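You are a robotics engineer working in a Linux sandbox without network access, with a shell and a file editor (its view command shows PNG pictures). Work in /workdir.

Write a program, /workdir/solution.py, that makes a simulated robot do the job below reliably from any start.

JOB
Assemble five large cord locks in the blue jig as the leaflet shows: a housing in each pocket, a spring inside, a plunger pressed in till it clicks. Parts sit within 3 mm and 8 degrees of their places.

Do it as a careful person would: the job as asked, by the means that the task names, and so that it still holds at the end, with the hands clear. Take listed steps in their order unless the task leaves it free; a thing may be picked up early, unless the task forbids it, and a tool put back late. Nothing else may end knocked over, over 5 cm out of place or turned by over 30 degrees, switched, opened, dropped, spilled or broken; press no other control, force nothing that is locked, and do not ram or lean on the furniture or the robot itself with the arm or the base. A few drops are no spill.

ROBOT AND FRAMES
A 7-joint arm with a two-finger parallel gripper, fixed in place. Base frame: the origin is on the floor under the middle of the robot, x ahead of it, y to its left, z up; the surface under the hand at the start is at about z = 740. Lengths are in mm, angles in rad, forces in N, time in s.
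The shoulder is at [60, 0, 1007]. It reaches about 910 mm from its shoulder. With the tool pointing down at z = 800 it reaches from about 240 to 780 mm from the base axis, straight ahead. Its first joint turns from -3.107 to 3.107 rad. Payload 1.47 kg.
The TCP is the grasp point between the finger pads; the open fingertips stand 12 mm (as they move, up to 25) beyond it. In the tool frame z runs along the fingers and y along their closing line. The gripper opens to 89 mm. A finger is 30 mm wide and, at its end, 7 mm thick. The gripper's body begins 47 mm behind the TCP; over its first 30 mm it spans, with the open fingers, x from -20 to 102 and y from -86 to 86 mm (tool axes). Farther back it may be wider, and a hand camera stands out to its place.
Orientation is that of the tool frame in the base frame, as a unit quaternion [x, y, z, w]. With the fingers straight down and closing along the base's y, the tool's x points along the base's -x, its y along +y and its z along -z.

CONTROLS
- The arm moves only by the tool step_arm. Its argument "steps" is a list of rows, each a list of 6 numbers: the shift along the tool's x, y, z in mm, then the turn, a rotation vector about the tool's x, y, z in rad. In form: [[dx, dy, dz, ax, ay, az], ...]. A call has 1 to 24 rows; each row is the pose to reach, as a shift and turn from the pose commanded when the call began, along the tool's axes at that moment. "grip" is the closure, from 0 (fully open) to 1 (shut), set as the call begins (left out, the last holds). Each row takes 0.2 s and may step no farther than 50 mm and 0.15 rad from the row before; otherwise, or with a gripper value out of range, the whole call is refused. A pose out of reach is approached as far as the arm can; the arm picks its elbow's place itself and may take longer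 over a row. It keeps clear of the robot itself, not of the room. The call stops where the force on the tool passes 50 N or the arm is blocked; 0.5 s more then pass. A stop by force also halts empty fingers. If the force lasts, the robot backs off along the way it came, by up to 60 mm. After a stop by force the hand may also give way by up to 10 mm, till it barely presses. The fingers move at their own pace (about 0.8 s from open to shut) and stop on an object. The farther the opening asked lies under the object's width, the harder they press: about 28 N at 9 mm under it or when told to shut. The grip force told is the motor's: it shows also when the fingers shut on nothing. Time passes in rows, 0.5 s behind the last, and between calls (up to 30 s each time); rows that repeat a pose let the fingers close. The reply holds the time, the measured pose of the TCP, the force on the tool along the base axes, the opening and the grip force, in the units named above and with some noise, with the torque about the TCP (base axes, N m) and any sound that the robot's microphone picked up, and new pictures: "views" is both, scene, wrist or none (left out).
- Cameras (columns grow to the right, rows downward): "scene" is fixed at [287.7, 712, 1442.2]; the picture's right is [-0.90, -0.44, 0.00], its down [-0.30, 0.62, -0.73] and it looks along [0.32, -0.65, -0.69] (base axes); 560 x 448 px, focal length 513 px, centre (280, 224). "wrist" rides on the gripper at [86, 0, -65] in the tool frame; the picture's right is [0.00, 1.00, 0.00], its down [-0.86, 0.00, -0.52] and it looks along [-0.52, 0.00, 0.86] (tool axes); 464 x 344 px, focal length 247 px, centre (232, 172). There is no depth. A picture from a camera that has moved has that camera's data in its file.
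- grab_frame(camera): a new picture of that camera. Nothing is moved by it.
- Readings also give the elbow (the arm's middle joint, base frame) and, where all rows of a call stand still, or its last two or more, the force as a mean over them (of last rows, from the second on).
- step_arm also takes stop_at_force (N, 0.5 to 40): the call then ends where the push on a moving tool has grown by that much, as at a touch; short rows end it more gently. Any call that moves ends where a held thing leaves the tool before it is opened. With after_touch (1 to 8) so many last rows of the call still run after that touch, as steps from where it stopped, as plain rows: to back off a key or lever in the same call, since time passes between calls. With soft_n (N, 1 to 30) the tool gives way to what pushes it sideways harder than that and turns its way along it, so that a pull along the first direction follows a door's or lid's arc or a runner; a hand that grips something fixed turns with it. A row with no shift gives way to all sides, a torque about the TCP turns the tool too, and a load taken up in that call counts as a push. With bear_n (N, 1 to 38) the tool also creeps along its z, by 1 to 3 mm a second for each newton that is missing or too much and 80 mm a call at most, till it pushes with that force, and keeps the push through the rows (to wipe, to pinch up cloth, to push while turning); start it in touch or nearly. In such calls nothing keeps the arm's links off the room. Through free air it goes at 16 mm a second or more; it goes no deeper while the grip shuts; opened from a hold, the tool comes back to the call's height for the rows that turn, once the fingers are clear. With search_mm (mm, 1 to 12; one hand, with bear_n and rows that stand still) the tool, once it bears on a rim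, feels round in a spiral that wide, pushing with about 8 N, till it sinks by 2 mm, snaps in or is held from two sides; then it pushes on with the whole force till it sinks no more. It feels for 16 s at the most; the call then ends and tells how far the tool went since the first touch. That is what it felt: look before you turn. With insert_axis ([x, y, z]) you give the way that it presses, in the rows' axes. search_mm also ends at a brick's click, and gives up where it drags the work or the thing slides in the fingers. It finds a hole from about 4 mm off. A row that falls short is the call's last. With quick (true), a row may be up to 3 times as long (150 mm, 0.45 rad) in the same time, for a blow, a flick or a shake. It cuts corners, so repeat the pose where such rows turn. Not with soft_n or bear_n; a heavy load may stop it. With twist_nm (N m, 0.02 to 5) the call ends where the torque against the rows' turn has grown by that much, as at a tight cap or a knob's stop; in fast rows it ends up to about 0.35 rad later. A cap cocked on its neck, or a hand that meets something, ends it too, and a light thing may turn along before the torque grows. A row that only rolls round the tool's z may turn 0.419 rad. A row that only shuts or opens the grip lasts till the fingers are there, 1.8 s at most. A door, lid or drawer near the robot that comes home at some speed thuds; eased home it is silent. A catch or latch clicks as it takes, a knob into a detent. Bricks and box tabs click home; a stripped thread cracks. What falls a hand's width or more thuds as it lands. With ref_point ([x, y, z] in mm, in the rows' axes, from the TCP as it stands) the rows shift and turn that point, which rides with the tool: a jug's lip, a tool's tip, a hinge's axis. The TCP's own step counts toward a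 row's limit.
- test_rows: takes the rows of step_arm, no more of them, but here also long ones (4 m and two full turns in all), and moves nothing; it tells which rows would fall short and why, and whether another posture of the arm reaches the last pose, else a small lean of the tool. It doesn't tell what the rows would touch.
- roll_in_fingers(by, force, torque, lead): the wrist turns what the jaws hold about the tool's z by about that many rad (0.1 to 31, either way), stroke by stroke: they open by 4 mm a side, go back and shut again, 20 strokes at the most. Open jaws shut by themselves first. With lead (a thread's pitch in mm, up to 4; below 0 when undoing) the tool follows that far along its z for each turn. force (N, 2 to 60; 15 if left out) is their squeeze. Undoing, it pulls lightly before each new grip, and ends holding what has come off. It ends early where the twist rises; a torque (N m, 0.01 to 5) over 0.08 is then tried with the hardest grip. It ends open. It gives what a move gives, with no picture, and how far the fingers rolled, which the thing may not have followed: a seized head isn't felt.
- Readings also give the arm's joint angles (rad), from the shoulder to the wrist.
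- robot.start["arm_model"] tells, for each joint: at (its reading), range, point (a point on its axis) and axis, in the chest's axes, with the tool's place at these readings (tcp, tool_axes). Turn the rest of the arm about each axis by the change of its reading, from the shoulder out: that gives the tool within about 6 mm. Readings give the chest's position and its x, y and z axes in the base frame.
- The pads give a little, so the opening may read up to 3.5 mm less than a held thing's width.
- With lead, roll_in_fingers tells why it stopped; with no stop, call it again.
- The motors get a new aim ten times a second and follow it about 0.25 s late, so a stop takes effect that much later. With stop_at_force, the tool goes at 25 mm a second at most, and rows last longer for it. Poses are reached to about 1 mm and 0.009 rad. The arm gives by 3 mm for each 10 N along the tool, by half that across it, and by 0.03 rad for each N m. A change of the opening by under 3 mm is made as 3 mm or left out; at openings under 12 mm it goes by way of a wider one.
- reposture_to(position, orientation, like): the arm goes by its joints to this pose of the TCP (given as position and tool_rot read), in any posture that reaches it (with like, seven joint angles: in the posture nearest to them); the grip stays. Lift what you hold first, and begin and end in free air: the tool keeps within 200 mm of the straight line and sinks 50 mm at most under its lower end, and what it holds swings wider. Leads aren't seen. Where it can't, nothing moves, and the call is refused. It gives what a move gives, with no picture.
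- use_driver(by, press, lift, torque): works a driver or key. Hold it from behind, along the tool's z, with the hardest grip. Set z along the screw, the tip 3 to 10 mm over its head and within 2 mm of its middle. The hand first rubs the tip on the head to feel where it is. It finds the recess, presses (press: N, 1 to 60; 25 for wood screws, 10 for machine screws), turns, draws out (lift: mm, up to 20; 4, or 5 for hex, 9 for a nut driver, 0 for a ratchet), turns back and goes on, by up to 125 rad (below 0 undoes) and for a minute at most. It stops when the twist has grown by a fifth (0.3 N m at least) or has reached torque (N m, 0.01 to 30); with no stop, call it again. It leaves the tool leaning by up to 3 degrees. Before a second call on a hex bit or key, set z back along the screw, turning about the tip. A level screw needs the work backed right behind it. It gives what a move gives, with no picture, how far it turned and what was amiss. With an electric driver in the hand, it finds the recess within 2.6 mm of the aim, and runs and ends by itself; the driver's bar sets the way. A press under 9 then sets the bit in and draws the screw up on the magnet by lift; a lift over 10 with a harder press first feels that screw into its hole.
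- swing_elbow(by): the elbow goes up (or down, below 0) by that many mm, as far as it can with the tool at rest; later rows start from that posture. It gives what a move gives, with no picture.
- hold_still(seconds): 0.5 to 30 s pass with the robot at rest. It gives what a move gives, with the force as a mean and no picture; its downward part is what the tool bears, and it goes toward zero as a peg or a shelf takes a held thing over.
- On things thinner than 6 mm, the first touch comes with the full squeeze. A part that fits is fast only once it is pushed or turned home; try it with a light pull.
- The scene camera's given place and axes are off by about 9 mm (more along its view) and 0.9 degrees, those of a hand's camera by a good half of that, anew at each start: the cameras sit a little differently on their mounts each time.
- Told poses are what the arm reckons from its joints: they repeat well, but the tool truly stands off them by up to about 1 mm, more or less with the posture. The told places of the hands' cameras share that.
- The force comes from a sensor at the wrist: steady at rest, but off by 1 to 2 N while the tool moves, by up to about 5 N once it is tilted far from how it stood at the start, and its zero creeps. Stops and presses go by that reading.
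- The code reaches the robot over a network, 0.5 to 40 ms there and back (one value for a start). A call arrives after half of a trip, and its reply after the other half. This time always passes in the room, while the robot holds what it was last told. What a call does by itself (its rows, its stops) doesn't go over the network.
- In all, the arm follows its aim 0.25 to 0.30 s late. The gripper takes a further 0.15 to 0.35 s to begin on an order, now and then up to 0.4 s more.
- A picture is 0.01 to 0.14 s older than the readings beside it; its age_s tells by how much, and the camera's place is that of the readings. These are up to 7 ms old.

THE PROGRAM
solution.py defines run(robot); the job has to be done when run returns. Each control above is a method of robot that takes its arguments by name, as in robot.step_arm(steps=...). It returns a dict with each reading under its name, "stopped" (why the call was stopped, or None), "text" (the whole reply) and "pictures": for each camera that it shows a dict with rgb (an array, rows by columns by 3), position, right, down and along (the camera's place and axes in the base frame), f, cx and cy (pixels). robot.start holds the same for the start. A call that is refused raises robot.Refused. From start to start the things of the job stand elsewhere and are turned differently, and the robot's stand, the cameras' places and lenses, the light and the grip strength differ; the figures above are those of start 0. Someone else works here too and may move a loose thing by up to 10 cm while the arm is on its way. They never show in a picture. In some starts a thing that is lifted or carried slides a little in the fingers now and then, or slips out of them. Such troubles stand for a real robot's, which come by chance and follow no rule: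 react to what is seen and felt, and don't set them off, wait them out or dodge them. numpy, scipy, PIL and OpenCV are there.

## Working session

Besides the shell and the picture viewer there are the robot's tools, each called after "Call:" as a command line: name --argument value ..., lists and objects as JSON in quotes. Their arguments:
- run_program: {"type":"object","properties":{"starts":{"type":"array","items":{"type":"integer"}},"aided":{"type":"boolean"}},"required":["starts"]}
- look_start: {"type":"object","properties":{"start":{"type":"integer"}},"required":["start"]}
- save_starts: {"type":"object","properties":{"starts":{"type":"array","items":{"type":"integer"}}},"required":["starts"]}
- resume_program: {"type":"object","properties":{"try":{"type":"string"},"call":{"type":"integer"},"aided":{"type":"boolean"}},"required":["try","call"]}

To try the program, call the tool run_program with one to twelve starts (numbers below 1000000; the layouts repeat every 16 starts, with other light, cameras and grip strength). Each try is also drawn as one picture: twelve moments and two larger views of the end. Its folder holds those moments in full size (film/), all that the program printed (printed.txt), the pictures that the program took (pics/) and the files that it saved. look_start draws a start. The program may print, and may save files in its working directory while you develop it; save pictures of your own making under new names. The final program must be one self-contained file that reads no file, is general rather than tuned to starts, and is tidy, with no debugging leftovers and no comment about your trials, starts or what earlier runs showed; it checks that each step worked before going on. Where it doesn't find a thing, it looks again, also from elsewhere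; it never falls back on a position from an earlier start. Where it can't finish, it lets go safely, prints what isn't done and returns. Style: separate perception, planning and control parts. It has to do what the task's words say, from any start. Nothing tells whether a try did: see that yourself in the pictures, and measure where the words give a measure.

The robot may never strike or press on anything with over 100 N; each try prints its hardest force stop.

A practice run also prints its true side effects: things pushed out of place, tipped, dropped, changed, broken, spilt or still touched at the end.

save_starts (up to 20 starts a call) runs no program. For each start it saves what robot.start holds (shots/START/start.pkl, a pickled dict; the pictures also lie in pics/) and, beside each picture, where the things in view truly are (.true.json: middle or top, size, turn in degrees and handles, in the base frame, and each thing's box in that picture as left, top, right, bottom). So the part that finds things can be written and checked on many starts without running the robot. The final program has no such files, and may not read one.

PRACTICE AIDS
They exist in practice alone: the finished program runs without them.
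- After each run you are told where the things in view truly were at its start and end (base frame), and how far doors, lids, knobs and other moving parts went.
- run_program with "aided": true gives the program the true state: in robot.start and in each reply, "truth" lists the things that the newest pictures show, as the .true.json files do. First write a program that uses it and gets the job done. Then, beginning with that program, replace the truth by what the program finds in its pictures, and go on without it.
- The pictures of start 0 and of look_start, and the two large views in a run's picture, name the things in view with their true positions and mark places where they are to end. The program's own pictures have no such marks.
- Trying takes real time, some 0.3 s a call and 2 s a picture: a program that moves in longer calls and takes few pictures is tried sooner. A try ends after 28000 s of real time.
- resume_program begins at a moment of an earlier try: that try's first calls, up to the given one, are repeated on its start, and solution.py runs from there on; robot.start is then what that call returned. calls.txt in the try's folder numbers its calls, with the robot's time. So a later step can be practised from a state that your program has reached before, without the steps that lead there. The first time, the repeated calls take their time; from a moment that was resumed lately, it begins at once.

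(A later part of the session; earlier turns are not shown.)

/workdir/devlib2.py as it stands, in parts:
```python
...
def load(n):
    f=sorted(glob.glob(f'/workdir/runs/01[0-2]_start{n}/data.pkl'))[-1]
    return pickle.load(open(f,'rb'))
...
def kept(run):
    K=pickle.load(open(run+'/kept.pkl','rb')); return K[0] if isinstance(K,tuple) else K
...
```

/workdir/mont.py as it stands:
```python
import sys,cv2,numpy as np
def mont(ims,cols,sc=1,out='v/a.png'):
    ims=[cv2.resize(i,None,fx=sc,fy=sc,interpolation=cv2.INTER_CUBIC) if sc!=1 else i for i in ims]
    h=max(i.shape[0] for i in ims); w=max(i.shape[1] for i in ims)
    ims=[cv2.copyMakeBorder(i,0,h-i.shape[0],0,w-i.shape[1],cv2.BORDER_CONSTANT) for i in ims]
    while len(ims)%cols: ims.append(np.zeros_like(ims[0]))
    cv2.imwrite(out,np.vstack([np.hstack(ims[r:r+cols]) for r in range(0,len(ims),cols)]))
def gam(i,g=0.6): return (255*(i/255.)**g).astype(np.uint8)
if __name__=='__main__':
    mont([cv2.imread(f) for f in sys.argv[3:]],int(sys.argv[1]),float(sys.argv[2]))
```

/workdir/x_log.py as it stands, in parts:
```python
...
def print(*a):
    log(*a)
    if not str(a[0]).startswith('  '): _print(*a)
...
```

Call:
run_program --starts '[65,81,73,78,77,75,79,64,66,67,72]' --aided true

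```text
start 65: the program ran to its end; ended at 904 s after 594 calls; force stops 0; side effects: none; picture: runs/024_start65/film.png
truly, at the start (base frame, mm): large housing middle [692.0, 400.0, 758.0], turned 21.0 degrees; large spring middle [784.0, 318.0, 749.0], turned 121.0 degrees; large housing middle [709.0, 101.0, 758.0], turned -69.0 degrees; large spring middle [500.0, 319.0, 749.0], turned -18.0 degrees; large housing middle [589.0, 35.0, 758.0], turned 156.0 degrees; large spring middle [722.0, 365.0, 749.0], turned -135.0 degrees; large housing middle [593.0, 153.0, 758.0], turned -81.0 degrees; large housing middle [452.0, 76.0, 758.0], turned 3.0 degrees; large spring middle [706.0, 309.0, 749.0], turned -11.0 degrees; large plunger middle [695.0, 184.0, 745.0], turned -21.0 degrees; large plunger middle [589.0, 313.0, 745.0], turned 57.0 degrees; large plunger middle [756.0, 82.0, 745.0], turned 146.0 degrees; large plunger middle [546.0, 199.0, 745.0], turned 39.0 degrees; large plunger middle [682.0, 337.0, 745.0], turned -155.0 degrees; press nest middle [550.0, -70.0, 753.0], turned -90.0 degrees; press nest middle [560.0, -130.0, 753.0], turned -90.0 degrees
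truly, at the end (base frame, mm): large housing middle [640.0, 322.0, 764.0], turned 90.0 degrees; large housing middle [640.0, 230.0, 764.0], turned 90.0 degrees; large housing middle [640.0, 184.0, 764.0], turned -90.0 degrees; large housing middle [641.0, 276.0, 764.0], turned -90.0 degrees; large housing middle [640.0, 138.0, 764.0], turned 90.0 degrees; large plunger middle [640.0, 230.0, 778.0], turned 90.0 degrees; large plunger middle [641.0, 276.0, 778.0], turned 90.0 degrees; large plunger middle [640.0, 138.0, 778.0], turned 90.0 degrees; large plunger middle [640.0, 322.0, 778.0], turned 91.0 degrees; large plunger middle [640.0, 184.0, 778.0], turned 90.0 degrees; plunger holder middle [790.0, 185.0, 746.0], turned -90.0 degrees; spring peg bar middle [744.0, 285.0, 749.0], turned -90.0 degrees; stop collar middle [690.0, -70.0, 750.0], turned -90.0 degrees; press nest middle [550.0, -70.0, 753.0], turned -90.0 degrees; press nest middle [620.0, -95.0, 753.0], turned -90.0 degrees; lock leaflet middle [942.0, 225.0, 873.0], turned -91.0 degrees
Pocket 4, plunger: it slipped out of the fingers; looking again.
5 of 5 cord locks are assembled.
sim 904s real 1282s cpu 164s

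start 81: the program ran to its end; ended at 988 s after 653 calls; force stops 0; side effects: none; picture: runs/024_start81/film.png
truly, at the start (base frame, mm): large housing middle [692.0, 400.0, 758.0], turned 21.0 degrees; large spring middle [784.0, 318.0, 749.0], turned 121.0 degrees; large housing middle [709.0, 101.0, 758.0], turned -69.0 degrees; large spring middle [500.0, 319.0, 749.0], turned -18.0 degrees; large housing middle [589.0, 35.0, 758.0], turned 156.0 degrees; large spring middle [722.0, 365.0, 749.0], turned -135.0 degrees; large housing middle [593.0, 153.0, 758.0], turned -81.0 degrees; large housing middle [452.0, 76.0, 758.0], turned 3.0 degrees; large spring middle [706.0, 309.0, 749.0], turned -11.0 degrees; large plunger middle [695.0, 184.0, 745.0], turned -21.0 degrees; large plunger middle [589.0, 313.0, 745.0], turned 57.0 degrees; large plunger middle [756.0, 82.0, 745.0], turned 146.0 degrees; large plunger middle [546.0, 199.0, 745.0], turned 39.0 degrees; large plunger middle [682.0, 337.0, 745.0], turned -155.0 degrees; spring peg bar middle [744.0, 285.0, 749.0], turned -90.0 degrees
truly, at the end (base frame, mm): large housing middle [640.0, 322.0, 764.0], turned 90.0 degrees; large housing middle [640.0, 230.0, 764.0], turned 90.0 degrees; large housing middle [640.0, 184.0, 764.0], turned -90.0 degrees; large housing middle [641.0, 276.0, 764.0], turned -90.0 degrees; large housing middle [640.0, 138.0, 764.0], turned 90.0 degrees; large plunger middle [640.0, 230.0, 778.0], turned 90.0 degrees; large plunger middle [641.0, 276.0, 778.0], turned 91.0 degrees; large plunger middle [640.0, 184.0, 778.0], turned 89.0 degrees; large plunger middle [640.0, 322.0, 778.0], turned 90.0 degrees; large plunger middle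 [640.0, 138.0, 778.0], turned 90.0 degrees; plunger holder middle [790.0, 185.0, 746.0], turned -90.0 degrees; spring peg bar middle [744.0, 285.0, 749.0], turned -90.0 degrees; stop collar middle [690.0, -70.0, 750.0], turned -90.0 degrees; press nest middle [550.0, -70.0, 753.0], turned -90.0 degrees; press nest middle [620.0, -95.0, 753.0], turned -90.0 degrees; return spring middle [760.0, -75.0, 762.0], turned -90.0 degrees
Pocket 2, spring: it slipped out of the fingers; looking again.
5 of 5 cord locks are assembled.
sim 988s real 1281s cpu 146s

start 73: the program ran to its end; ended at 1018 s after 689 calls; force stops 0; side effects: none; picture: runs/024_start73/film.png
truly, at the start (base frame, mm): large housing middle [507.0, -393.0, 758.0], turned 59.0 degrees; large spring middle [796.0, -434.0, 749.0], turned 17.0 degrees; large housing middle [575.0, -301.0, 758.0], turned 135.0 degrees; large spring middle [611.0, -431.0, 749.0], turned 136.0 degrees; large housing middle [502.0, -319.0, 758.0], turned 43.0 degrees; large spring middle [433.0, -533.0, 749.0], turned 50.0 degrees; large housing middle [503.0, -543.0, 758.0], turned -107.0 degrees; large spring middle [544.0, -574.0, 761.0], turned -6.0 degrees; large housing middle [524.0, -673.0, 758.0], turned -17.0 degrees; large spring middle [583.0, -440.0, 749.0], turned 87.0 degrees; large plunger middle [546.0, -218.0, 745.0], turned 171.0 degrees; large plunger middle [563.0, -647.0, 745.0], turned 22.0 degrees; large plunger middle [643.0, -330.0, 762.0], turned -96.0 degrees; large plunger middle [505.0, -248.0, 745.0], turned -10.0 degrees; large plunger middle [440.0, -612.0, 745.0], turned -58.0 degrees; press nest middle [304.0, -544.0, 753.0], turned -135.0 degrees
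truly, at the end (base frame, mm): large housing middle [580.0, -396.0, 764.0], turned -135.0 degrees; large housing middle [645.0, -331.0, 764.0], turned -135.0 degrees; large housing middle [613.0, -363.0, 764.0], turned 45.0 degrees; large housing middle [548.0, -429.0, 764.0], turned 45.0 degrees; large housing middle [515.0, -461.0, 764.0], turned 45.0 degrees; large plunger middle [613.0, -363.0, 778.0], turned 45.0 degrees; large plunger middle [548.0, -429.0, 778.0], turned 44.0 degrees; large plunger middle [645.0, -331.0, 778.0], turned 45.0 degrees; large plunger middle [580.0, -396.0, 778.0], turned 45.0 degrees; large plunger middle [515.0, -461.0, 778.0], turned 45.0 degrees; spring peg bar middle [616.0, -497.0, 749.0], turned -137.0 degrees; plunger holder middle [654.0, -534.0, 746.0], turned -135.0 degrees; stop collar middle [403.0, -643.0, 750.0], turned -135.0 degrees; press nest middle [304.0, -544.0, 753.0], turned -135.0 degrees; press nest middle [336.0, -612.0, 753.0], turned -135.0 degrees; lock leaflet middle [791.0, -607.0, 873.0], turned -135.0 degrees
Pocket 5, plunger: something is in the way; looking again.
5 of 5 cord locks are assembled.
sim 1018s real 1364s cpu 131s

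start 78: the program ran to its end; ended at 1440 s after 893 calls; force stops 0; side effects: none; picture: runs/024_start78/film.png
truly, at the start (base frame, mm): large housing middle [771.0, 26.0, 758.0], turned 178.0 degrees; large spring middle [414.0, -190.0, 749.0], turned -93.0 degrees; large housing middle [482.0, -69.0, 758.0], turned 139.0 degrees; large spring middle [639.0, -382.0, 749.0], turned 39.0 degrees; large housing middle [668.0, -324.0, 758.0], turned -145.0 degrees; large spring middle [485.0, -303.0, 749.0], turned 38.0 degrees; large housing middle [518.0, 29.0, 758.0], turned 51.0 degrees; large housing middle [598.0, -18.0, 758.0], turned 31.0 degrees; large spring middle [660.0, -23.0, 761.0], turned 106.0 degrees; large plunger middle [480.0, -414.0, 745.0], turned -91.0 degrees; large plunger middle [436.0, -249.0, 745.0], turned -31.0 degrees; large plunger middle [766.0, -152.0, 745.0], turned 150.0 degrees; large plunger middle [590.0, -169.0, 761.0], turned 112.0 degrees; large plunger middle [695.0, -395.0, 745.0], turned 104.0 degrees; sample case middle [550.0, 205.0, 759.0], turned -90.0 degrees; white sample lock middle [675.0, 233.0, 749.0], turned -81.0 degrees
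truly, at the end (base frame, mm): large housing middle [590.0, -171.0, 764.0], turned 90.0 degrees; large housing middle [590.0, -78.0, 764.0], turned 90.0 degrees; large housing middle [590.0, -263.0, 764.0], turned 90.0 degrees; large housing middle [590.0, -216.0, 764.0], turned -90.0 degrees; large housing middle [590.0, -124.0, 764.0], turned -90.0 degrees; large plunger middle [591.0, -124.0, 779.0], turned -90.0 degrees; large plunger middle [590.0, -78.0, 778.0], turned 89.0 degrees; large plunger middle [590.0, -216.0, 778.0], turned 89.0 degrees; large plunger middle [590.0, -171.0, 778.0], turned -90.0 degrees; large plunger middle [590.0, -263.0, 778.0], turned 90.0 degrees; plunger holder middle [740.0, -215.0, 746.0], turned -90.0 degrees; stop collar middle [640.0, -470.0, 750.0], turned -90.0 degrees; spring peg bar middle [653.0, -61.0, 749.0], turned -93.0 degrees; press nest middle [500.0, -470.0, 753.0], turned -90.0 degrees; press nest middle [570.0, -495.0, 753.0], turned -90.0 degrees; return spring middle [710.0, -475.0, 762.0], turned -90.0 degrees
Pocket 1, housing: it is gone from its place; looking again.
Pocket 2, plunger: it doesn't show in pocket 2; looking again.
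Not done: pocket 2 has no spring, no plunger.
4 of 5 cord locks are assembled.
sim 1440s real 1982s cpu 387s

start 77: the program ran to its end; ended at 973 s after 642 calls; force stops 0; side effects: none; picture: runs/024_start77/film.png
truly, at the start (base frame, mm): large housing middle [529.0, -28.0, 758.0], turned 149.0 degrees; large spring middle [769.0, -66.0, 749.0], turned 10.0 degrees; large housing middle [464.0, -155.0, 758.0], turned -85.0 degrees; large spring middle [650.0, 260.0, 749.0], turned -159.0 degrees; large housing middle [758.0, -135.0, 758.0], turned 2.0 degrees; large housing middle [390.0, 83.0, 758.0], turned 49.0 degrees; large spring middle [453.0, -14.0, 749.0], turned 131.0 degrees; large housing middle [603.0, 232.0, 758.0], turned -55.0 degrees; large spring middle [716.0, -89.0, 749.0], turned -90.0 degrees; large plunger middle [644.0, 167.0, 745.0], turned -152.0 degrees; large plunger middle [493.0, -105.0, 745.0], turned 60.0 degrees; large plunger middle [605.0, -166.0, 745.0], turned -92.0 degrees; large plunger middle [629.0, -103.0, 745.0], turned -12.0 degrees; large plunger middle [663.0, -44.0, 745.0], turned -80.0 degrees; press nest middle [500.0, -220.0, 753.0], turned -90.0 degrees; press nest middle [510.0, -280.0, 753.0], turned -90.0 degrees
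truly, at the end (base frame, mm): large housing middle [590.0, 80.0, 764.0], turned -90.0 degrees; large housing middle [590.0, 33.0, 764.0], turned 90.0 degrees; large housing middle [590.0, -13.0, 764.0], turned -90.0 degrees; large housing middle [590.0, 172.0, 764.0], turned 90.0 degrees; large housing middle [590.0, 126.0, 764.0], turned 90.0 degrees; large plunger middle [590.0, 126.0, 778.0], turned 87.0 degrees; large plunger middle [590.0, 172.0, 778.0], turned 90.0 degrees; large plunger middle [590.0, -13.0, 778.0], turned 90.0 degrees; large plunger middle [590.0, 33.0, 778.0], turned 89.0 degrees; large plunger middle [590.0, 80.0, 778.0], turned 90.0 degrees; plunger holder middle [740.0, 35.0, 746.0], turned -90.0 degrees; spring peg bar middle [680.0, 125.0, 749.0], turned -90.0 degrees; stop collar middle [640.0, -220.0, 750.0], turned -90.0 degrees; press nest middle [500.0, -220.0, 753.0], turned -90.0 degrees; press nest middle [570.0, -245.0, 753.0], turned -90.0 degrees; return spring middle [710.0, -225.0, 762.0], turned -90.0 degrees
Pocket 3, spring: it slipped out of the fingers; looking again.
5 of 5 cord locks are assembled.
sim 973s real 1271s cpu 117s

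start 75: the program ran to its end; ended at 991 s after 647 calls; force stops 0; side effects: none; picture: runs/024_start75/film.png
truly, at the start (base frame, mm): large housing middle [729.0, -17.0, 758.0], turned 64.0 degrees; large spring middle [543.0, 92.0, 749.0], turned 106.0 degrees; large housing middle [593.0, -97.0, 758.0], turned 64.0 degrees; large spring middle [694.0, 172.0, 755.0], turned 115.0 degrees; large housing middle [498.0, 221.0, 758.0], turned -100.0 degrees; large spring middle [500.0, 41.0, 749.0], turned 40.0 degrees; large housing middle [622.0, 223.0, 758.0], turned 105.0 degrees; large spring middle [576.0, 131.0, 749.0], turned 128.0 degrees; large housing middle [691.0, -107.0, 758.0], turned -82.0 degrees; large spring middle [738.0, 68.0, 749.0], turned 100.0 degrees; large plunger middle [484.0, 73.0, 745.0], turned -92.0 degrees; large plunger middle [609.0, 168.0, 745.0], turned -30.0 degrees; large plunger middle [712.0, 258.0, 745.0], turned -161.0 degrees; large plunger middle [781.0, -113.0, 745.0], turned -96.0 degrees; large plunger middle [821.0, 237.0, 745.0], turned 179.0 degrees; spring peg bar middle [780.0, 125.0, 749.0], turned -90.0 degrees
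truly, at the end (base frame, mm): large housing middle [690.0, 80.0, 764.0], turned 90.0 degrees; large housing middle [690.0, 34.0, 764.0], turned 90.0 degrees; large housing middle [690.0, 126.0, 764.0], turned -90.0 degrees; large housing middle [690.0, 172.0, 764.0], turned 90.0 degrees; large housing middle [690.0, -12.0, 764.0], turned -90.0 degrees; large plunger middle [690.0, 172.0, 778.0], turned 90.0 degrees; large plunger middle [690.0, 126.0, 778.0], turned 90.0 degrees; large plunger middle [690.0, 80.0, 778.0], turned 90.0 degrees; large plunger middle [690.0, -12.0, 778.0], turned 89.0 degrees; large plunger middle [690.0, 34.0, 778.0], turned 90.0 degrees; plunger holder middle [840.0, 35.0, 746.0], turned -90.0 degrees; spring peg bar middle [780.0, 125.0, 749.0], turned -90.0 degrees; stop collar middle [740.0, -220.0, 750.0], turned -90.0 degrees; press nest middle [600.0, -220.0, 753.0], turned -90.0 degrees; press nest middle [670.0, -245.0, 753.0], turned -90.0 degrees; return spring middle [810.0, -225.0, 762.0], turned -90.0 degrees
Pocket 3, plunger: the fingers closed to 0.0 mm; looking again.
5 of 5 cord locks are assembled.
sim 991s real 1320s cpu 144s

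start 79: the program ran to its end; ended at 912 s after 614 calls; force stops 0; side effects: none; picture: runs/024_start79/film.png
truly, at the start (base frame, mm): large housing middle [589.0, 112.0, 758.0], turned 173.0 degrees; large spring middle [519.0, 80.0, 749.0], turned -61.0 degrees; large housing middle [597.0, 197.0, 758.0], turned -13.0 degrees; large spring middle [570.0, 77.0, 749.0], turned 49.0 degrees; large housing middle [532.0, -107.0, 758.0], turned -153.0 degrees; large spring middle [873.0, 63.0, 749.0], turned 23.0 degrees; large housing middle [704.0, -91.0, 758.0], turned 90.0 degrees; large spring middle [534.0, 196.0, 749.0], turned -157.0 degrees; large housing middle [648.0, -72.0, 758.0], turned -38.0 degrees; large spring middle [787.0, -61.0, 749.0], turned -149.0 degrees; large plunger middle [646.0, 130.0, 745.0], turned -34.0 degrees; large plunger middle [793.0, -24.0, 745.0], turned 178.0 degrees; large plunger middle [559.0, -36.0, 745.0], turned -84.0 degrees; large plunger middle [525.0, 6.0, 745.0], turned 162.0 degrees; large plunger middle [764.0, -118.0, 745.0], turned -14.0 degrees
truly, at the end (base frame, mm): large housing middle [690.0, 126.0, 764.0], turned -90.0 degrees; large housing middle [690.0, 172.0, 764.0], turned 90.0 degrees; large housing middle [690.0, -12.0, 764.0], turned 90.0 degrees; large housing middle [690.0, 34.0, 764.0], turned -90.0 degrees; large housing middle [690.0, 80.0, 764.0], turned 90.0 degrees; large plunger middle [690.0, 126.0, 778.0], turned 90.0 degrees; large plunger middle [690.0, 80.0, 778.0], turned 90.0 degrees; large plunger middle [690.0, 172.0, 778.0], turned 90.0 degrees; large plunger middle [690.0, 34.0, 778.0], turned 89.0 degrees; large plunger middle [690.0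, -12.0, 778.0], turned 90.0 degrees; plunger holder middle [840.0, 35.0, 746.0], turned -90.0 degrees; spring peg bar middle [780.0, 125.0, 749.0], turned -90.0 degrees; stop collar middle [740.0, -220.0, 750.0], turned -90.0 degrees; press nest middle [600.0, -220.0, 753.0], turned -90.0 degrees; press nest middle [670.0, -245.0, 753.0], turned -90.0 degrees; return spring middle [810.0, -225.0, 762.0], turned -90.0 degrees
Pocket 4, housing: it slipped out of the fingers; looking again.
5 of 5 cord locks are assembled.
sim 912s real 1167s cpu 103s

start 64: the program ran to its end; ended at 1591 s after 959 calls; force stops 0; side effects: none; picture: runs/024_start64/film.png
truly, at the start (base frame, mm): large housing middle [492.0, 71.0, 758.0], turned 52.0 degrees; large spring middle [754.0, 102.0, 749.0], turned 151.0 degrees; large housing middle [484.0, 295.0, 758.0], turned 137.0 degrees; large housing middle [588.0, 309.0, 758.0], turned 100.0 degrees; large spring middle [712.0, -19.0, 749.0], turned 68.0 degrees; large housing middle [703.0, 27.0, 758.0], turned -2.0 degrees; large housing middle [470.0, -10.0, 758.0], turned 133.0 degrees; large spring middle [551.0, 52.0, 749.0], turned -86.0 degrees; large plunger middle [575.0, 383.0, 745.0], turned -145.0 degrees; large plunger middle [544.0, -53.0, 745.0], turned -98.0 degrees; large plunger middle [690.0, 128.0, 745.0], turned 165.0 degrees; large plunger middle [553.0, 212.0, 745.0], turned -154.0 degrees; large plunger middle [530.0, 148.0, 745.0], turned -91.0 degrees; press nest middle [550.0, -120.0, 753.0], turned -90.0 degrees; press nest middle [560.0, -180.0, 753.0], turned -90.0 degrees; press nest middle [620.0, -145.0, 753.0], turned -90.0 degrees
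truly, at the end (base frame, mm): large housing middle [640.0, 180.0, 764.0], turned 90.0 degrees; large housing middle [641.0, 272.0, 764.0], turned -90.0 degrees; large spring middle [639.0, 245.0, 767.0], turned 91.0 degrees; large housing middle [640.0, 226.0, 764.0], turned 90.0 degrees; large housing middle [640.0, 134.0, 764.0], turned 90.0 degrees; large housing middle [640.0, 88.0, 764.0], turned -90.0 degrees; large plunger middle [704.0, 156.0, 745.0], turned 133.0 degrees; large plunger middle [640.0, 88.0, 778.0], turned 90.0 degrees; large plunger middle [640.0, 134.0, 778.0], turned 90.0 degrees; large plunger middle [641.0, 272.0, 778.0], turned 90.0 degrees; large plunger middle [640.0, 180.0, 778.0], turned 90.0 degrees; plunger holder middle [790.0, 135.0, 746.0], turned -90.0 degrees; spring peg bar middle [730.0, 225.0, 749.0], turned -90.0 degrees; stop collar middle [690.0, -120.0, 750.0], turned -90.0 degrees; press nest middle [550.0, -120.0, 753.0], turned -90.0 degrees; press nest middle [620.0, -145.0, 753.0], turned -90.0 degrees
Pocket 3, housing: test drop; looking again.
Pocket 2, spring: test drop; looking again.
Pocket 5, spring: test drop; looking again.
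Pocket 3, plunger: test drop; looking again.
Pocket 5, plunger: test drop; looking again.
Not done: pocket 2 has no spring, no plunger.
4 of 5 cord locks are assembled.
sim 1591s real 2087s cpu 409s

start 66: the program ran to its end; ended at 1243 s after 814 calls; force stops 0; side effects: none; picture: runs/024_start66/film.png
truly, at the start (base frame, mm): large housing middle [702.0, 372.0, 758.0], turned 96.0 degrees; large spring middle [481.0, 366.0, 749.0], turned 88.0 degrees; large housing middle [637.0, 3.0, 758.0], turned 73.0 degrees; large spring middle [709.0, -4.0, 749.0], turned 28.0 degrees; large housing middle [552.0, 180.0, 758.0], turned -32.0 degrees; large spring middle [638.0, -42.0, 749.0], turned 141.0 degrees; large housing middle [626.0, 143.0, 758.0], turned 165.0 degrees; large spring middle [758.0, 9.0, 749.0], turned 109.0 degrees; large housing middle [446.0, 143.0, 758.0], turned -75.0 degrees; large spring middle [569.0, 323.0, 749.0], turned -56.0 degrees; large plunger middle [488.0, 287.0, 745.0], turned 89.0 degrees; large plunger middle [532.0, 131.0, 745.0], turned 174.0 degrees; large plunger middle [689.0, 73.0, 745.0], turned 82.0 degrees; large plunger middle [751.0, 373.0, 745.0], turned 164.0 degrees; large plunger middle [633.0, 227.0, 745.0], turned -114.0 degrees; press nest middle [500.0, -120.0, 753.0], turned -90.0 degrees
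truly, at the end (base frame, mm): large housing middle [590.0, 88.0, 764.0], turned 90.0 degrees; large housing middle [590.0, 134.0, 764.0], turned 90.0 degrees; large housing middle [590.0, 226.0, 764.0], turned 90.0 degrees; large housing middle [590.0, 180.0, 764.0], turned 90.0 degrees; large housing middle [591.0, 272.0, 764.0], turned -90.0 degrees; large plunger middle [590.0, 226.0, 778.0], turned 90.0 degrees; large plunger middle [591.0, 272.0, 778.0], turned 90.0 degrees; large plunger middle [590.0, 134.0, 778.0], turned 90.0 degrees; large plunger middle [590.0, 88.0, 778.0], turned 91.0 degrees; large plunger middle [590.0, 180.0, 778.0], turned 89.0 degrees; plunger holder middle [740.0, 135.0, 746.0], turned -90.0 degrees; spring peg bar middle [680.0, 225.0, 749.0], turned -90.0 degrees; stop collar middle [640.0, -120.0, 750.0], turned -90.0 degrees; press nest middle [500.0, -120.0, 753.0], turned -90.0 degrees; press nest middle [570.0, -145.0, 753.0], turned -90.0 degrees; return spring middle [710.0, -125.0, 762.0], turned -90.0 degrees
Pocket 3, housing: test drop; looking again.
Pocket 2, spring: test drop; looking again.
Pocket 4, spring: test drop; looking again.
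Pocket 2, plunger: test drop; looking again.
Pocket 4, plunger: test drop; looking again.
5 of 5 cord locks are assembled.
sim 1243s real 1598s cpu 230s

start 67: the program ran to its end; ended at 1206 s after 764 calls; force stops 0; side effects: none; picture: runs/024_start67/film.png
truly, at the start (base frame, mm): large housing middle [457.0, 57.0, 758.0], turned 67.0 degrees; large spring middle [776.0, 212.0, 749.0], turned -66.0 degrees; large housing middle [689.0, 85.0, 758.0], turned -82.0 degrees; large spring middle [632.0, -126.0, 749.0], turned 88.0 degrees; large housing middle [673.0, 253.0, 758.0], turned 145.0 degrees; large spring middle [569.0, 56.0, 749.0], turned 2.0 degrees; large housing middle [393.0, 10.0, 758.0], turned -23.0 degrees; large spring middle [489.0, -81.0, 749.0], turned 97.0 degrees; large housing middle [606.0, 163.0, 758.0], turned -47.0 degrees; large spring middle [517.0, 205.0, 749.0], turned -6.0 degrees; large plunger middle [736.0, -156.0, 745.0], turned 67.0 degrees; large plunger middle [495.0, 145.0, 745.0], turned -129.0 degrees; large plunger middle [707.0, -29.0, 745.0], turned -130.0 degrees; large plunger middle [695.0, -83.0, 745.0], turned 142.0 degrees; large plunger middle [574.0, -151.0, 745.0], turned -143.0 degrees; press nest middle [550.0, -220.0, 753.0], turned -90.0 degrees
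truly, at the end (base frame, mm): large housing middle [640.0, 80.0, 764.0], turned 90.0 degrees; large housing middle [640.0, 126.0, 764.0], turned 90.0 degrees; large housing middle [640.0, -12.0, 764.0], turned 90.0 degrees; large housing middle [640.0, 34.0, 764.0], turned 90.0 degrees; large housing middle [640.0, 172.0, 764.0], turned 90.0 degrees; large plunger middle [640.0, 34.0, 778.0], turned -90.0 degrees; large plunger middle [640.0, -12.0, 778.0], turned -93.0 degrees; large plunger middle [640.0, 172.0, 778.0], turned 90.0 degrees; large plunger middle [640.0, 126.0, 778.0], turned 89.0 degrees; large plunger middle [640.0, 80.0, 778.0], turned 90.0 degrees; plunger holder middle [790.0, 35.0, 746.0], turned -90.0 degrees; spring peg bar middle [730.0, 125.0, 749.0], turned -90.0 degrees; stop collar middle [690.0, -220.0, 750.0], turned -90.0 degrees; press nest middle [550.0, -220.0, 753.0], turned -90.0 degrees; press nest middle [620.0, -245.0, 753.0], turned -90.0 degrees; return spring middle [760.0, -225.0, 762.0], turned -90.0 degrees
Pocket 3, housing: test drop; looking again.
Pocket 2, spring: test drop; looking again.
Pocket 4, spring: test drop; looking again.
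Pocket 2, plunger: test drop; looking again.
Pocket 4, plunger: test drop; looking again.
5 of 5 cord locks are assembled.
sim 1206s real 1659s cpu 227s

start 72: the program ran to its end; ended at 1373 s after 839 calls; force stops 0; side effects: none; picture: runs/024_start72/film.png
truly, at the start (base frame, mm): large housing middle [475.0, 271.0, 758.0], turned 19.0 degrees; large spring middle [576.0, 106.0, 749.0], turned 137.0 degrees; large housing middle [679.0, 186.0, 758.0], turned -129.0 degrees; large housing middle [618.0, 360.0, 758.0], turned -172.0 degrees; large spring middle [701.0, 115.0, 749.0], turned -140.0 degrees; large housing middle [577.0, 189.0, 758.0], turned -176.0 degrees; large housing middle [623.0, -93.0, 758.0], turned -67.0 degrees; large spring middle [516.0, 40.0, 749.0], turned -119.0 degrees; large plunger middle [538.0, 293.0, 745.0], turned -156.0 degrees; large plunger middle [693.0, 60.0, 745.0], turned -47.0 degrees; large plunger middle [742.0, -18.0, 745.0], turned -179.0 degrees; large plunger middle [428.0, -20.0, 745.0], turned -78.0 degrees; large plunger middle [795.0, -44.0, 745.0], turned -69.0 degrees; sample case middle [600.0, 555.0, 759.0], turned -90.0 degrees
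truly, at the end (base frame, mm): large housing middle [640.0, 272.0, 764.0], turned 90.0 degrees; large housing middle [640.0, 180.0, 764.0], turned -90.0 degrees; large housing middle [640.0, 134.0, 764.0], turned -90.0 degrees; large housing middle [641.0, 226.0, 764.0], turned -90.0 degrees; large housing middle [640.0, 88.0, 764.0], turned 90.0 degrees; large plunger middle [641.0, 226.0, 778.0], turned 88.0 degrees; large plunger middle [640.0, 272.0, 778.0], turned 90.0 degrees; large plunger middle [640.0, 180.0, 778.0], turned 90.0 degrees; large plunger middle [640.0, 88.0, 778.0], turned -91.0 degrees; large plunger middle [640.0, 134.0, 778.0], turned 91.0 degrees; plunger holder middle [790.0, 135.0, 746.0], turned -90.0 degrees; spring peg bar middle [730.0, 225.0, 749.0], turned -90.0 degrees; stop collar middle [690.0, -120.0, 750.0], turned -90.0 degrees; press nest middle [550.0, -120.0, 753.0], turned -90.0 degrees; press nest middle [620.0, -145.0, 753.0], turned -90.0 degrees; return spring middle [760.0, -125.0, 762.0], turned -90.0 degrees
Pocket 3, housing: test drop; looking again.
Pocket 2, spring: test drop; looking again.
Pocket 2, spring: no way there; looking again.
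Pocket 4, spring: test drop; looking again.
Pocket 2, plunger: test drop; looking again.
Pocket 4, plunger: test drop; looking again.
5 of 5 cord locks are assembled.
sim 1372s real 1867s cpu 332s
```

```bash
cd /workdir; T=$(grep "doesn't show" runs/024_start78/log.txt | head -1 | awk '{print $1}'); awk -v t=$T '$1>=t-25 && $1<=t+20' runs/024_start78/log.txt | cut -c1-200; grep "seat 1" runs/024_start78/log.txt | cut -c1-150; cat t_kept.py
```

```text
   674 grip 13.60 miss [-0.04,0.1,-0.22,-0.0,-0.0,-0.0]
   675    truth lift [0.61,0.72,-0.96] tool [-0.54,-0.73,1.0] tilt 90 yaw -91.00 exp 90.01
   684    truth hand [-0.24,0.22,-0.23] tool [-0.09,-0.22,0.32] tilt 0 yaw -90.00 exp 0.15
   693 lower (0 0) at [-0.27,0.33,0.22] 18.80
   699    seat 1 [-0.14,-0.09] rim 0.00 blue 1.00 ring -0.00 mouth 0.67 0.74 0.77
   699 Pocket 2, plunger: it doesn't show in pocket 2; looking again.
   706 near ((plunger [460.94,-209.57,745.27] 0.99) (plunger [491.63,-131.38,745.28] 0.87))
   194    seat 1 [-0.28,0.02] rim 1.00 blue 0.00 ring -0.06 mouth 0.06 0.36 0.46
   420    seat 1 [-0.46,-0.09] rim 1.00 blue 0.00 ring 0.74 mouth 0.20 0.39 1.29
   699    seat 1 [-0.14,-0.09] rim 0.00 blue 1.00 ring -0.00 mouth 0.67 0.74 0.77
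   729    seat 1 [0.01,0.01] rim 0.00 blue 1.00 ring -0.01 mouth 0.67 0.75 0.77
   730    seat 1 [0.01,0.01] rim 0.00 blue 1.00 ring -0.01 mouth 0.67 0.74 0.77
   974    seat 1 [0.59,0.65] rim 1.00 blue 0.00 ring 0.01 mouth 0.37 0.52 0.56
   975    seat 1 [0.61,0.65] rim 1.00 blue 0.01 ring 0.00 mouth 0.36 0.51 0.56
  1031    seat 1 [0.3,0.45] rim 1.00 blue 0.00 ring -0.01 mouth 0.37 0.51 0.57
  1099    seat 1 [0.34,0.75] rim 1.00 blue 0.00 ring 0.01 mouth 0.36 0.51 0.55
  1150    seat 1 [0.51,0.51] rim 1.00 blue 0.00 ring 0.01 mouth 0.37 0.52 0.56
from devlib2 import *
from mont import mont,gam
import sys
K=kept(sys.argv[1])
ims=[]
for i in map(int,sys.argv[2:]):
    r=K[i]; v=kview(r); im=gam(v.rgb[:,:,::-1].copy(),0.7)
    cv2.putText(im,f"{i} {r['tag']}",(5,15),0,0.5,(0,255,255)); ims.append(im)
mont(ims,3)
```

```bash
cd /workdir && awk '$1>=650 && $1<=1160' runs/024_start78/log.txt | grep -v "   push\|confirm" | cut -c1-230; python3 - <<'P'
import pickle,numpy as np
K,T=pickle.load(open('runs/024_start78/kept.pkl','rb'))
for i,r in enumerate(K):
    if 660<r['time_s']<735: print(i,r['tag'],r['time_s'])
for n,k,r in T[1:]:
    if isinstance(r,dict) and 684<r['time_s']<735 and r.get('pictures'):
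        print(round(r['time_s']),[(t['name'][6:9],np.round(t['centre']).astype(int).tolist(),t.get('tilt')) for t in r['truth'] if t['name'].startswith('large') and 'plu' not in t['name'] or t['name'].startswith('large') and t['centre'][2]>750])
P
```

```text
   650 lower (0 0) at [-0.38,0.61,1.14] 0.00
   657 plunger 1 [480.05,-413.69,745.23] 0.82 SEAT sq13.7 gap5.0 t60 y45 -> t-30 y13 tip[0.0,-10.0,1.0] drop0.0 cost1.34
   669    truth hover [-0.05,-0.31,-0.23] tool [-0.22,0.31,0.07] tilt 90 yaw -91.00 exp 90.03
   674 grip 13.60 miss [-0.04,0.1,-0.22,-0.0,-0.0,-0.0]
   675    truth lift [0.61,0.72,-0.96] tool [-0.54,-0.73,1.0] tilt 90 yaw -91.00 exp 90.01
   684    truth hand [-0.24,0.22,-0.23] tool [-0.09,-0.22,0.32] tilt 0 yaw -90.00 exp 0.15
   693 lower (0 0) at [-0.27,0.33,0.22] 18.80
   699    seat 1 [-0.14,-0.09] rim 0.00 blue 1.00 ring -0.00 mouth 0.67 0.74 0.77
   699 Pocket 2, plunger: it doesn't show in pocket 2; looking again.
   706 near ((plunger [460.94,-209.57,745.27] 0.99) (plunger [491.63,-131.38,745.28] 0.87))
   729    seat 1 [0.01,0.01] rim 0.00 blue 1.00 ring -0.01 mouth 0.67 0.75 0.77
   730    seat 1 [0.01,0.01] rim 0.00 blue 1.00 ring -0.01 mouth 0.67 0.74 0.77
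   732    seat 2 [0.3,-0.3] rim 1.00 blue 0.00 ring 0.78 mouth 0.19 0.40 1.41
   734    seat 3 [0.43,0.18] rim 1.00 blue 0.00 ring 0.78 mouth 0.16 0.42 1.45
   736    seat 4 [0.38,0.11] rim 1.00 blue 0.00 ring 0.33 mouth 0.19 0.43 1.03
   765 stock ((p [492.0,-131.0,745.0] 1.01) (p [461.0,-210.0,745.0] 1.01) (p [695.0,-396.0,745.0] 0.99) (h [629.0,-124.0,765.0] 0.64) (h [641.0,-467.0,759.0] 0.53))
   808 housing 1 [629.23,-124.17,764.65] 0.59 STAGE sq28.2 gap5.0 t-10 y12 -> t10 y0 tip[-0.0,-3.0,-1.0] drop0.0 cost2.77
   844    truth hover [-0.23,0.17,-0.65] tool [-0.11,-0.16,0.68] tilt 106 yaw -90.00 exp 109.77
   852 grip 29.10 miss [-0.0,0.0,-0.15,-0.0,0.01,-0.0]
   854    truth lift [-0.17,0.43,0.17] tool [-0.2,-0.43,-0.13] tilt 106 yaw -92.00 exp 109.57
   863 lower (0 0) at [0.34,0.08,-0.65] 0.00
   869 housing 1 [410.31,-280.49,749.92] 0.73 STAGE sq28.2 gap5.0 t0 y-2 -> t0 y0 tip[0.0,-2.0,1.0] drop0.0 cost2.71
   878    truth hover [-0.31,0.49,-0.92] tool [-0.55,-0.18,0.92] tilt 90 yaw -130.00 exp 90.07
   885 grip 28.80 miss [0.45,0.03,-0.35,-0.0,-0.0,-0.0]
   887    truth lift [-0.62,0.54,-0.82] tool [-0.82,-0.02,0.82] tilt 90 yaw -130.00 exp 90.22
   894 lower (0 0) at [0.03,0.35,0.18] 0.00
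   903 housing 1 [509.65,-9.32,749.67] 0.72 STAGE sq28.2 gap5.0 t-35 y-0 -> t55 y93 tip[0.0,-1.0,-4.0] drop0.0 cost1.71
   915    truth hover [-0.65,0.32,-0.67] tool [-0.16,-0.3,0.93] tilt 90 yaw -91.00 exp 90.34
   923 grip 28.80 miss [0.3,0.27,0.47,-0.0,0.0,0.0]
   925    truth lift [-0.28,0.27,-0.14] tool [-0.15,-0.26,0.27] tilt 90 yaw -91.00 exp 90.57
   935 lower (0 0) at [0.48,0.64,-0.4] 0.00
   945 housing 1 [510.84,-10.2,759.02] 0.74 SEAT sq17.9 gap5.0 t0 y0 -> t-0 y-77 tip[-0.0,-0.0,-1.0] drop0.0 cost0.05
   948    truth hover [0.16,0.2,-1.02] tool [0.16,-0.2,1.02] tilt 0 yaw -1.00 exp 0.09
   954 grip 18.00 miss [-0.08,-0.18,0.06,-0.0,-0.0,-0.0]
   956    truth lift [-0.31,0.2,-6.78] tool [-0.33,-0.19,6.78] tilt 0 yaw -1.00 exp 0.11
   962    truth hand [0.07,1.13,-6.28] tool [-1.12,-0.06,6.28] tilt 1 yaw -90.00 exp 0.12
   968 lower (0 0) at [0.3,0.17,5.59] 13.00
   974    seat 1 [0.59,0.65] rim 1.00 blue 0.00 ring 0.01 mouth 0.37 0.52 0.56
   975    seat 1 [0.61,0.65] rim 1.00 blue 0.01 ring 0.00 mouth 0.36 0.51 0.56
   977    seat 2 [0.29,-0.03] rim 1.00 blue 0.00 ring 0.77 mouth 0.19 0.40 1.49
   979    seat 3 [-0.08,0.32] rim 1.00 blue 0.00 ring 0.64 mouth 0.13 0.46 1.37
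   981    seat 4 [-0.08,-0.1] rim 1.00 blue 0.00 ring 0.67 mouth 0.16 0.42 1.45
  1010 stock ((p [492.0,-131.0,745.0] 1.01) (p [461.0,-210.0,745.0] 1.00) (p [695.0,-395.0,745.0] 0.97))
  1031    seat 1 [0.3,0.45] rim 1.00 blue 0.00 ring -0.01 mouth 0.37 0.51 0.57
  1033    seat 2 [0.18,-0.15] rim 1.00 blue 0.00 ring 0.61 mouth 0.19 0.42 1.23
  1035    seat 3 [0.35,-0.01] rim 1.00 blue 0.00 ring 0.70 mouth 0.18 0.44 1.39
  1037    seat 4 [0.5,-0.02] rim 1.00 blue 0.00 ring 0.47 mouth 0.20 0.42 1.11
  1066 stock ((p [491.0,-132.0,745.0] 1.04) (p [461.0,-210.0,745.0] 1.01) (p [695.0,-395.0,745.0] 0.85))
  1099    seat 1 [0.34,0.75] rim 1.00 blue 0.00 ring 0.01 mouth 0.36 0.51 0.55
  1101    seat 2 [-0.02,0.08] rim 1.00 blue 0.00 ring 0.67 mouth 0.17 0.40 1.34
  1102    seat 3 [0.35,-0.02] rim 1.00 blue 0.00 ring 0.60 mouth 0.19 0.44 1.42
  1104    seat 4 [0.1,0.02] rim 1.00 blue 0.00 ring 0.78 mouth 0.16 0.42 1.40
  1135 stock ((p [461.0,-210.0,745.0] 1.04) (p [492.0,-132.0,745.0] 0.97) (p [695.0,-395.0,745.0] 0.94))
  1150    seat 1 [0.51,0.51] rim 1.00 blue 0.00 ring 0.01 mouth 0.37 0.52 0.56
  1152    seat 2 [0.13,-0.07] rim 1.00 blue 0.00 ring 0.87 mouth 0.15 0.41 1.51
  1154    seat 3 [0.17,0.0] rim 1.00 blue 0.00 ring 0.63 mouth 0.15 0.44 1.28
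  1156    seat 4 [0.26,0.23] rim 1.00 blue 0.00 ring 0.60 mouth 0.20 0.44 1.18
50 hover 668.6
51 lift 675.3
52 hand 683.9
53 seat 698.7
54 seat 728.7
55 seat 729.7
56 seat 731.6
57 seat 733.5
699 [('hou', [590, -170, 764], 0), ('spr', [590, -78, 758], 0), ('hou', [590, -78, 764], 0), ('spr', [590, -262, 758], 0), ('hou', [590, -262, 764], 0), ('spr', [590, -171, 758], 0), ('hou', [590, -216, 764], 0), ('hou', [629, -124, 764], 106), ('spr', [624, -125, 765], 106), ('plu', [644, -124, 760], 104), ('plu', [590, -78, 778], 0)]
702 [('hou', [590, -170, 764], 0), ('spr', [590, -78, 758], 0), ('hou', [590, -78, 764], 0), ('spr', [590, -262, 758], 0), ('hou', [590, -262, 764], 0), ('spr', [590, -171, 758], 0), ('hou', [590, -216, 764], 0), ('hou', [629, -124, 764], 106), ('spr', [624, -125, 765], 106), ('plu', [644, -124, 760], 104), ('plu', [590, -78, 778], 0)]
704 [('hou', [590, -170, 764], 0), ('spr', [590, -78, 758], 0), ('hou', [590, -78, 764], 0), ('spr', [590, -262, 758], 0), ('hou', [590, -262, 764], 0), ('spr', [590, -171, 758], 0), ('hou', [590, -216, 764], 0), ('spr', [589, -215, 758], 0), ('hou', [629, -124, 764], 106), ('spr', [624, -125, 765], 106), ('plu', [644, -124, 760], 104), ('plu', [590, -78, 778], 0)]
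706 [('hou', [590, -170, 764], 0), ('spr', [590, -78, 758], 0), ('hou', [590, -78, 764], 0), ('spr', [590, -262, 758], 0), ('hou', [590, -262, 764], 0), ('spr', [590, -171, 758], 0), ('hou', [590, -216, 764], 0), ('hou', [629, -124, 764], 106), ('spr', [624, -125, 765], 106), ('plu', [644, -124, 760], 104), ('plu', [590, -78, 778], 0)]
729 [('hou', [590, -170, 764], 0), ('spr', [590, -78, 758], 0), ('hou', [590, -78, 764], 0), ('spr', [590, -262, 758], 0), ('hou', [590, -262, 764], 0), ('spr', [590, -171, 758], 0), ('hou', [590, -216, 764], 0), ('hou', [629, -124, 764], 106), ('spr', [624, -125, 765], 106), ('plu', [644, -124, 760], 104), ('plu', [590, -78, 778], 0)]
730 [('hou', [590, -170, 764], 0), ('spr', [590, -78, 758], 0), ('hou', [590, -78, 764], 0), ('spr', [590, -262, 758], 0), ('hou', [590, -262, 764], 0), ('spr', [590, -171, 758], 0), ('hou', [590, -216, 764], 0), ('hou', [629, -124, 764], 106), ('spr', [624, -125, 765], 106), ('plu', [644, -124, 760], 104), ('plu', [590, -78, 778], 0)]
732 [('hou', [590, -170, 764], 0), ('spr', [590, -78, 758], 0), ('hou', [590, -78, 764], 0), ('spr', [590, -262, 758], 0), ('hou', [590, -262, 764], 0), ('spr', [590, -171, 758], 0), ('hou', [590, -216, 764], 0), ('spr', [589, -215, 758], 0), ('hou', [629, -124, 764], 106), ('spr', [624, -125, 765], 106), ('plu', [644, -124, 760], 104), ('plu', [590, -78, 778], 0)]
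734 [('hou', [590, -170, 764], 0), ('spr', [590, -78, 758], 0), ('hou', [590, -78, 764], 0), ('spr', [590, -262, 758], 0), ('hou', [590, -262, 764], 0), ('spr', [590, -171, 758], 0), ('hou', [590, -216, 764], 0), ('spr', [589, -215, 758], 0), ('hou', [629, -124, 764], 106), ('spr', [624, -125, 765], 106), ('plu', [644, -124, 760], 104), ('plu', [590, -78, 778], 0)]
```

```bash
cd /workdir && cat > t_calls.py <<'E'
import pickle,numpy as np,sys
K,T=pickle.load(open(f'runs/{sys.argv[1]}/kept.pkl','rb'))
for i,(n,k,r) in enumerate(T[1:]):
    if isinstance(r,dict) and float(sys.argv[2])<=r['time_s']<=float(sys.argv[3]):
        print(i+1,n[:4],r['time_s'],len(k.get('steps',[])),'grip',round(k['grip'],3) if 'grip' in k else '-',np.round(r['position'],1),'F',np.round(r['force'],1),'open',r['opening'],r['grasp_force'],str(r['stopped'])[:60],r.get('heard',''),'PIC' if r.get('pictures') else '')
E
python3 t_calls.py 024_start78 683 700; ls runs/024_start78/film | head -20; python3 t_kept.py 024_start78 51 52 53
```

```text
440 step 683.2 2 grip - [ 582.2 -124.2  831.6] F [ 0.3 -1.   2.4] open 13.6 28.1 None  
441 step 683.9 1 grip - [ 582.4 -124.2  830.5] F [ 0.1 -0.8  2.3] open 13.6 27.9 None  PIC
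442 step 684.7 1 grip - [ 613.  -124.4  830.9] F [ 0.4 -0.6  2.3] open 13.6 28.0 None  
443 step 685.7 2 grip - [ 613.2 -124.6  826. ] F [ 0.3 -0.6  2.7] open 13.6 28.2 None  
444 step 686.6 2 grip - [ 612.1 -124.   825.7] F [ 0.3 -0.7  2.6] open 13.6 28.4 None  
445 step 692.0 24 grip - [ 612.3 -124.   802.3] F [ 0.9 -0.7  4.3] open 13.6 27.4 None  
446 step 692.9 2 grip - [ 612.6 -124.   802.1] F [ 0.8 -0.5  6.6] open 13.6 28.2 None  
447 step 694.1 1 grip 0.757 [ 612.1 -124.5  799.5] F [ 0.3 -0.7  2.3] open 22.0 0.6 None  
448 step 695.0 2 grip - [ 612.  -124.5  812. ] F [ 0.3 -0.8  2.3] open 22.0 0.9 None  
449 step 695.8 1 grip - [ 611.5 -123.5  835.8] F [ 0.4 -0.4  1.8] open 22.0 0.7 None  
450 step 698.0 7 grip - [ 525.2 -111.1  831.2] F [ 0.8 -0.1 -1. ] open 21.6 0.2 None  
451 step 698.7 1 grip - [ 525.9 -110.3  831.2] F [ 0.4 -0.1 -0.6] open 21.6 0.1 None  PIC
452 step 700.0 1 grip 0.663 [ 525.9 -110.4  831.2] F [ 0.4  0.  -0.7] open 29.6 0.1 None  
00_0s.png
01_39s.png
02_119s.png
03_171s.png
04_237s.png
05_325s.png
06_498s.png
07_700s.png
08_885s.png
09_1036s.png
10_1282s.png
11_1440s.pngTraceback (most recent call last):
  File "/workdir/t_kept.py", line 4, in <module>
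    K=kept(sys.argv[1])
  File "/workdir/devlib2.py", line 50, in kept
    K=pickle.load(open(run+'/kept.pkl','rb')); return K[0] if isinstance(K,tuple) else K
                  ~~~~^^^^^^^^^^^^^^^^^^^^^^
FileNotFoundError: [Errno 2] No such file or directory: '024_start78/kept.pkl'
```

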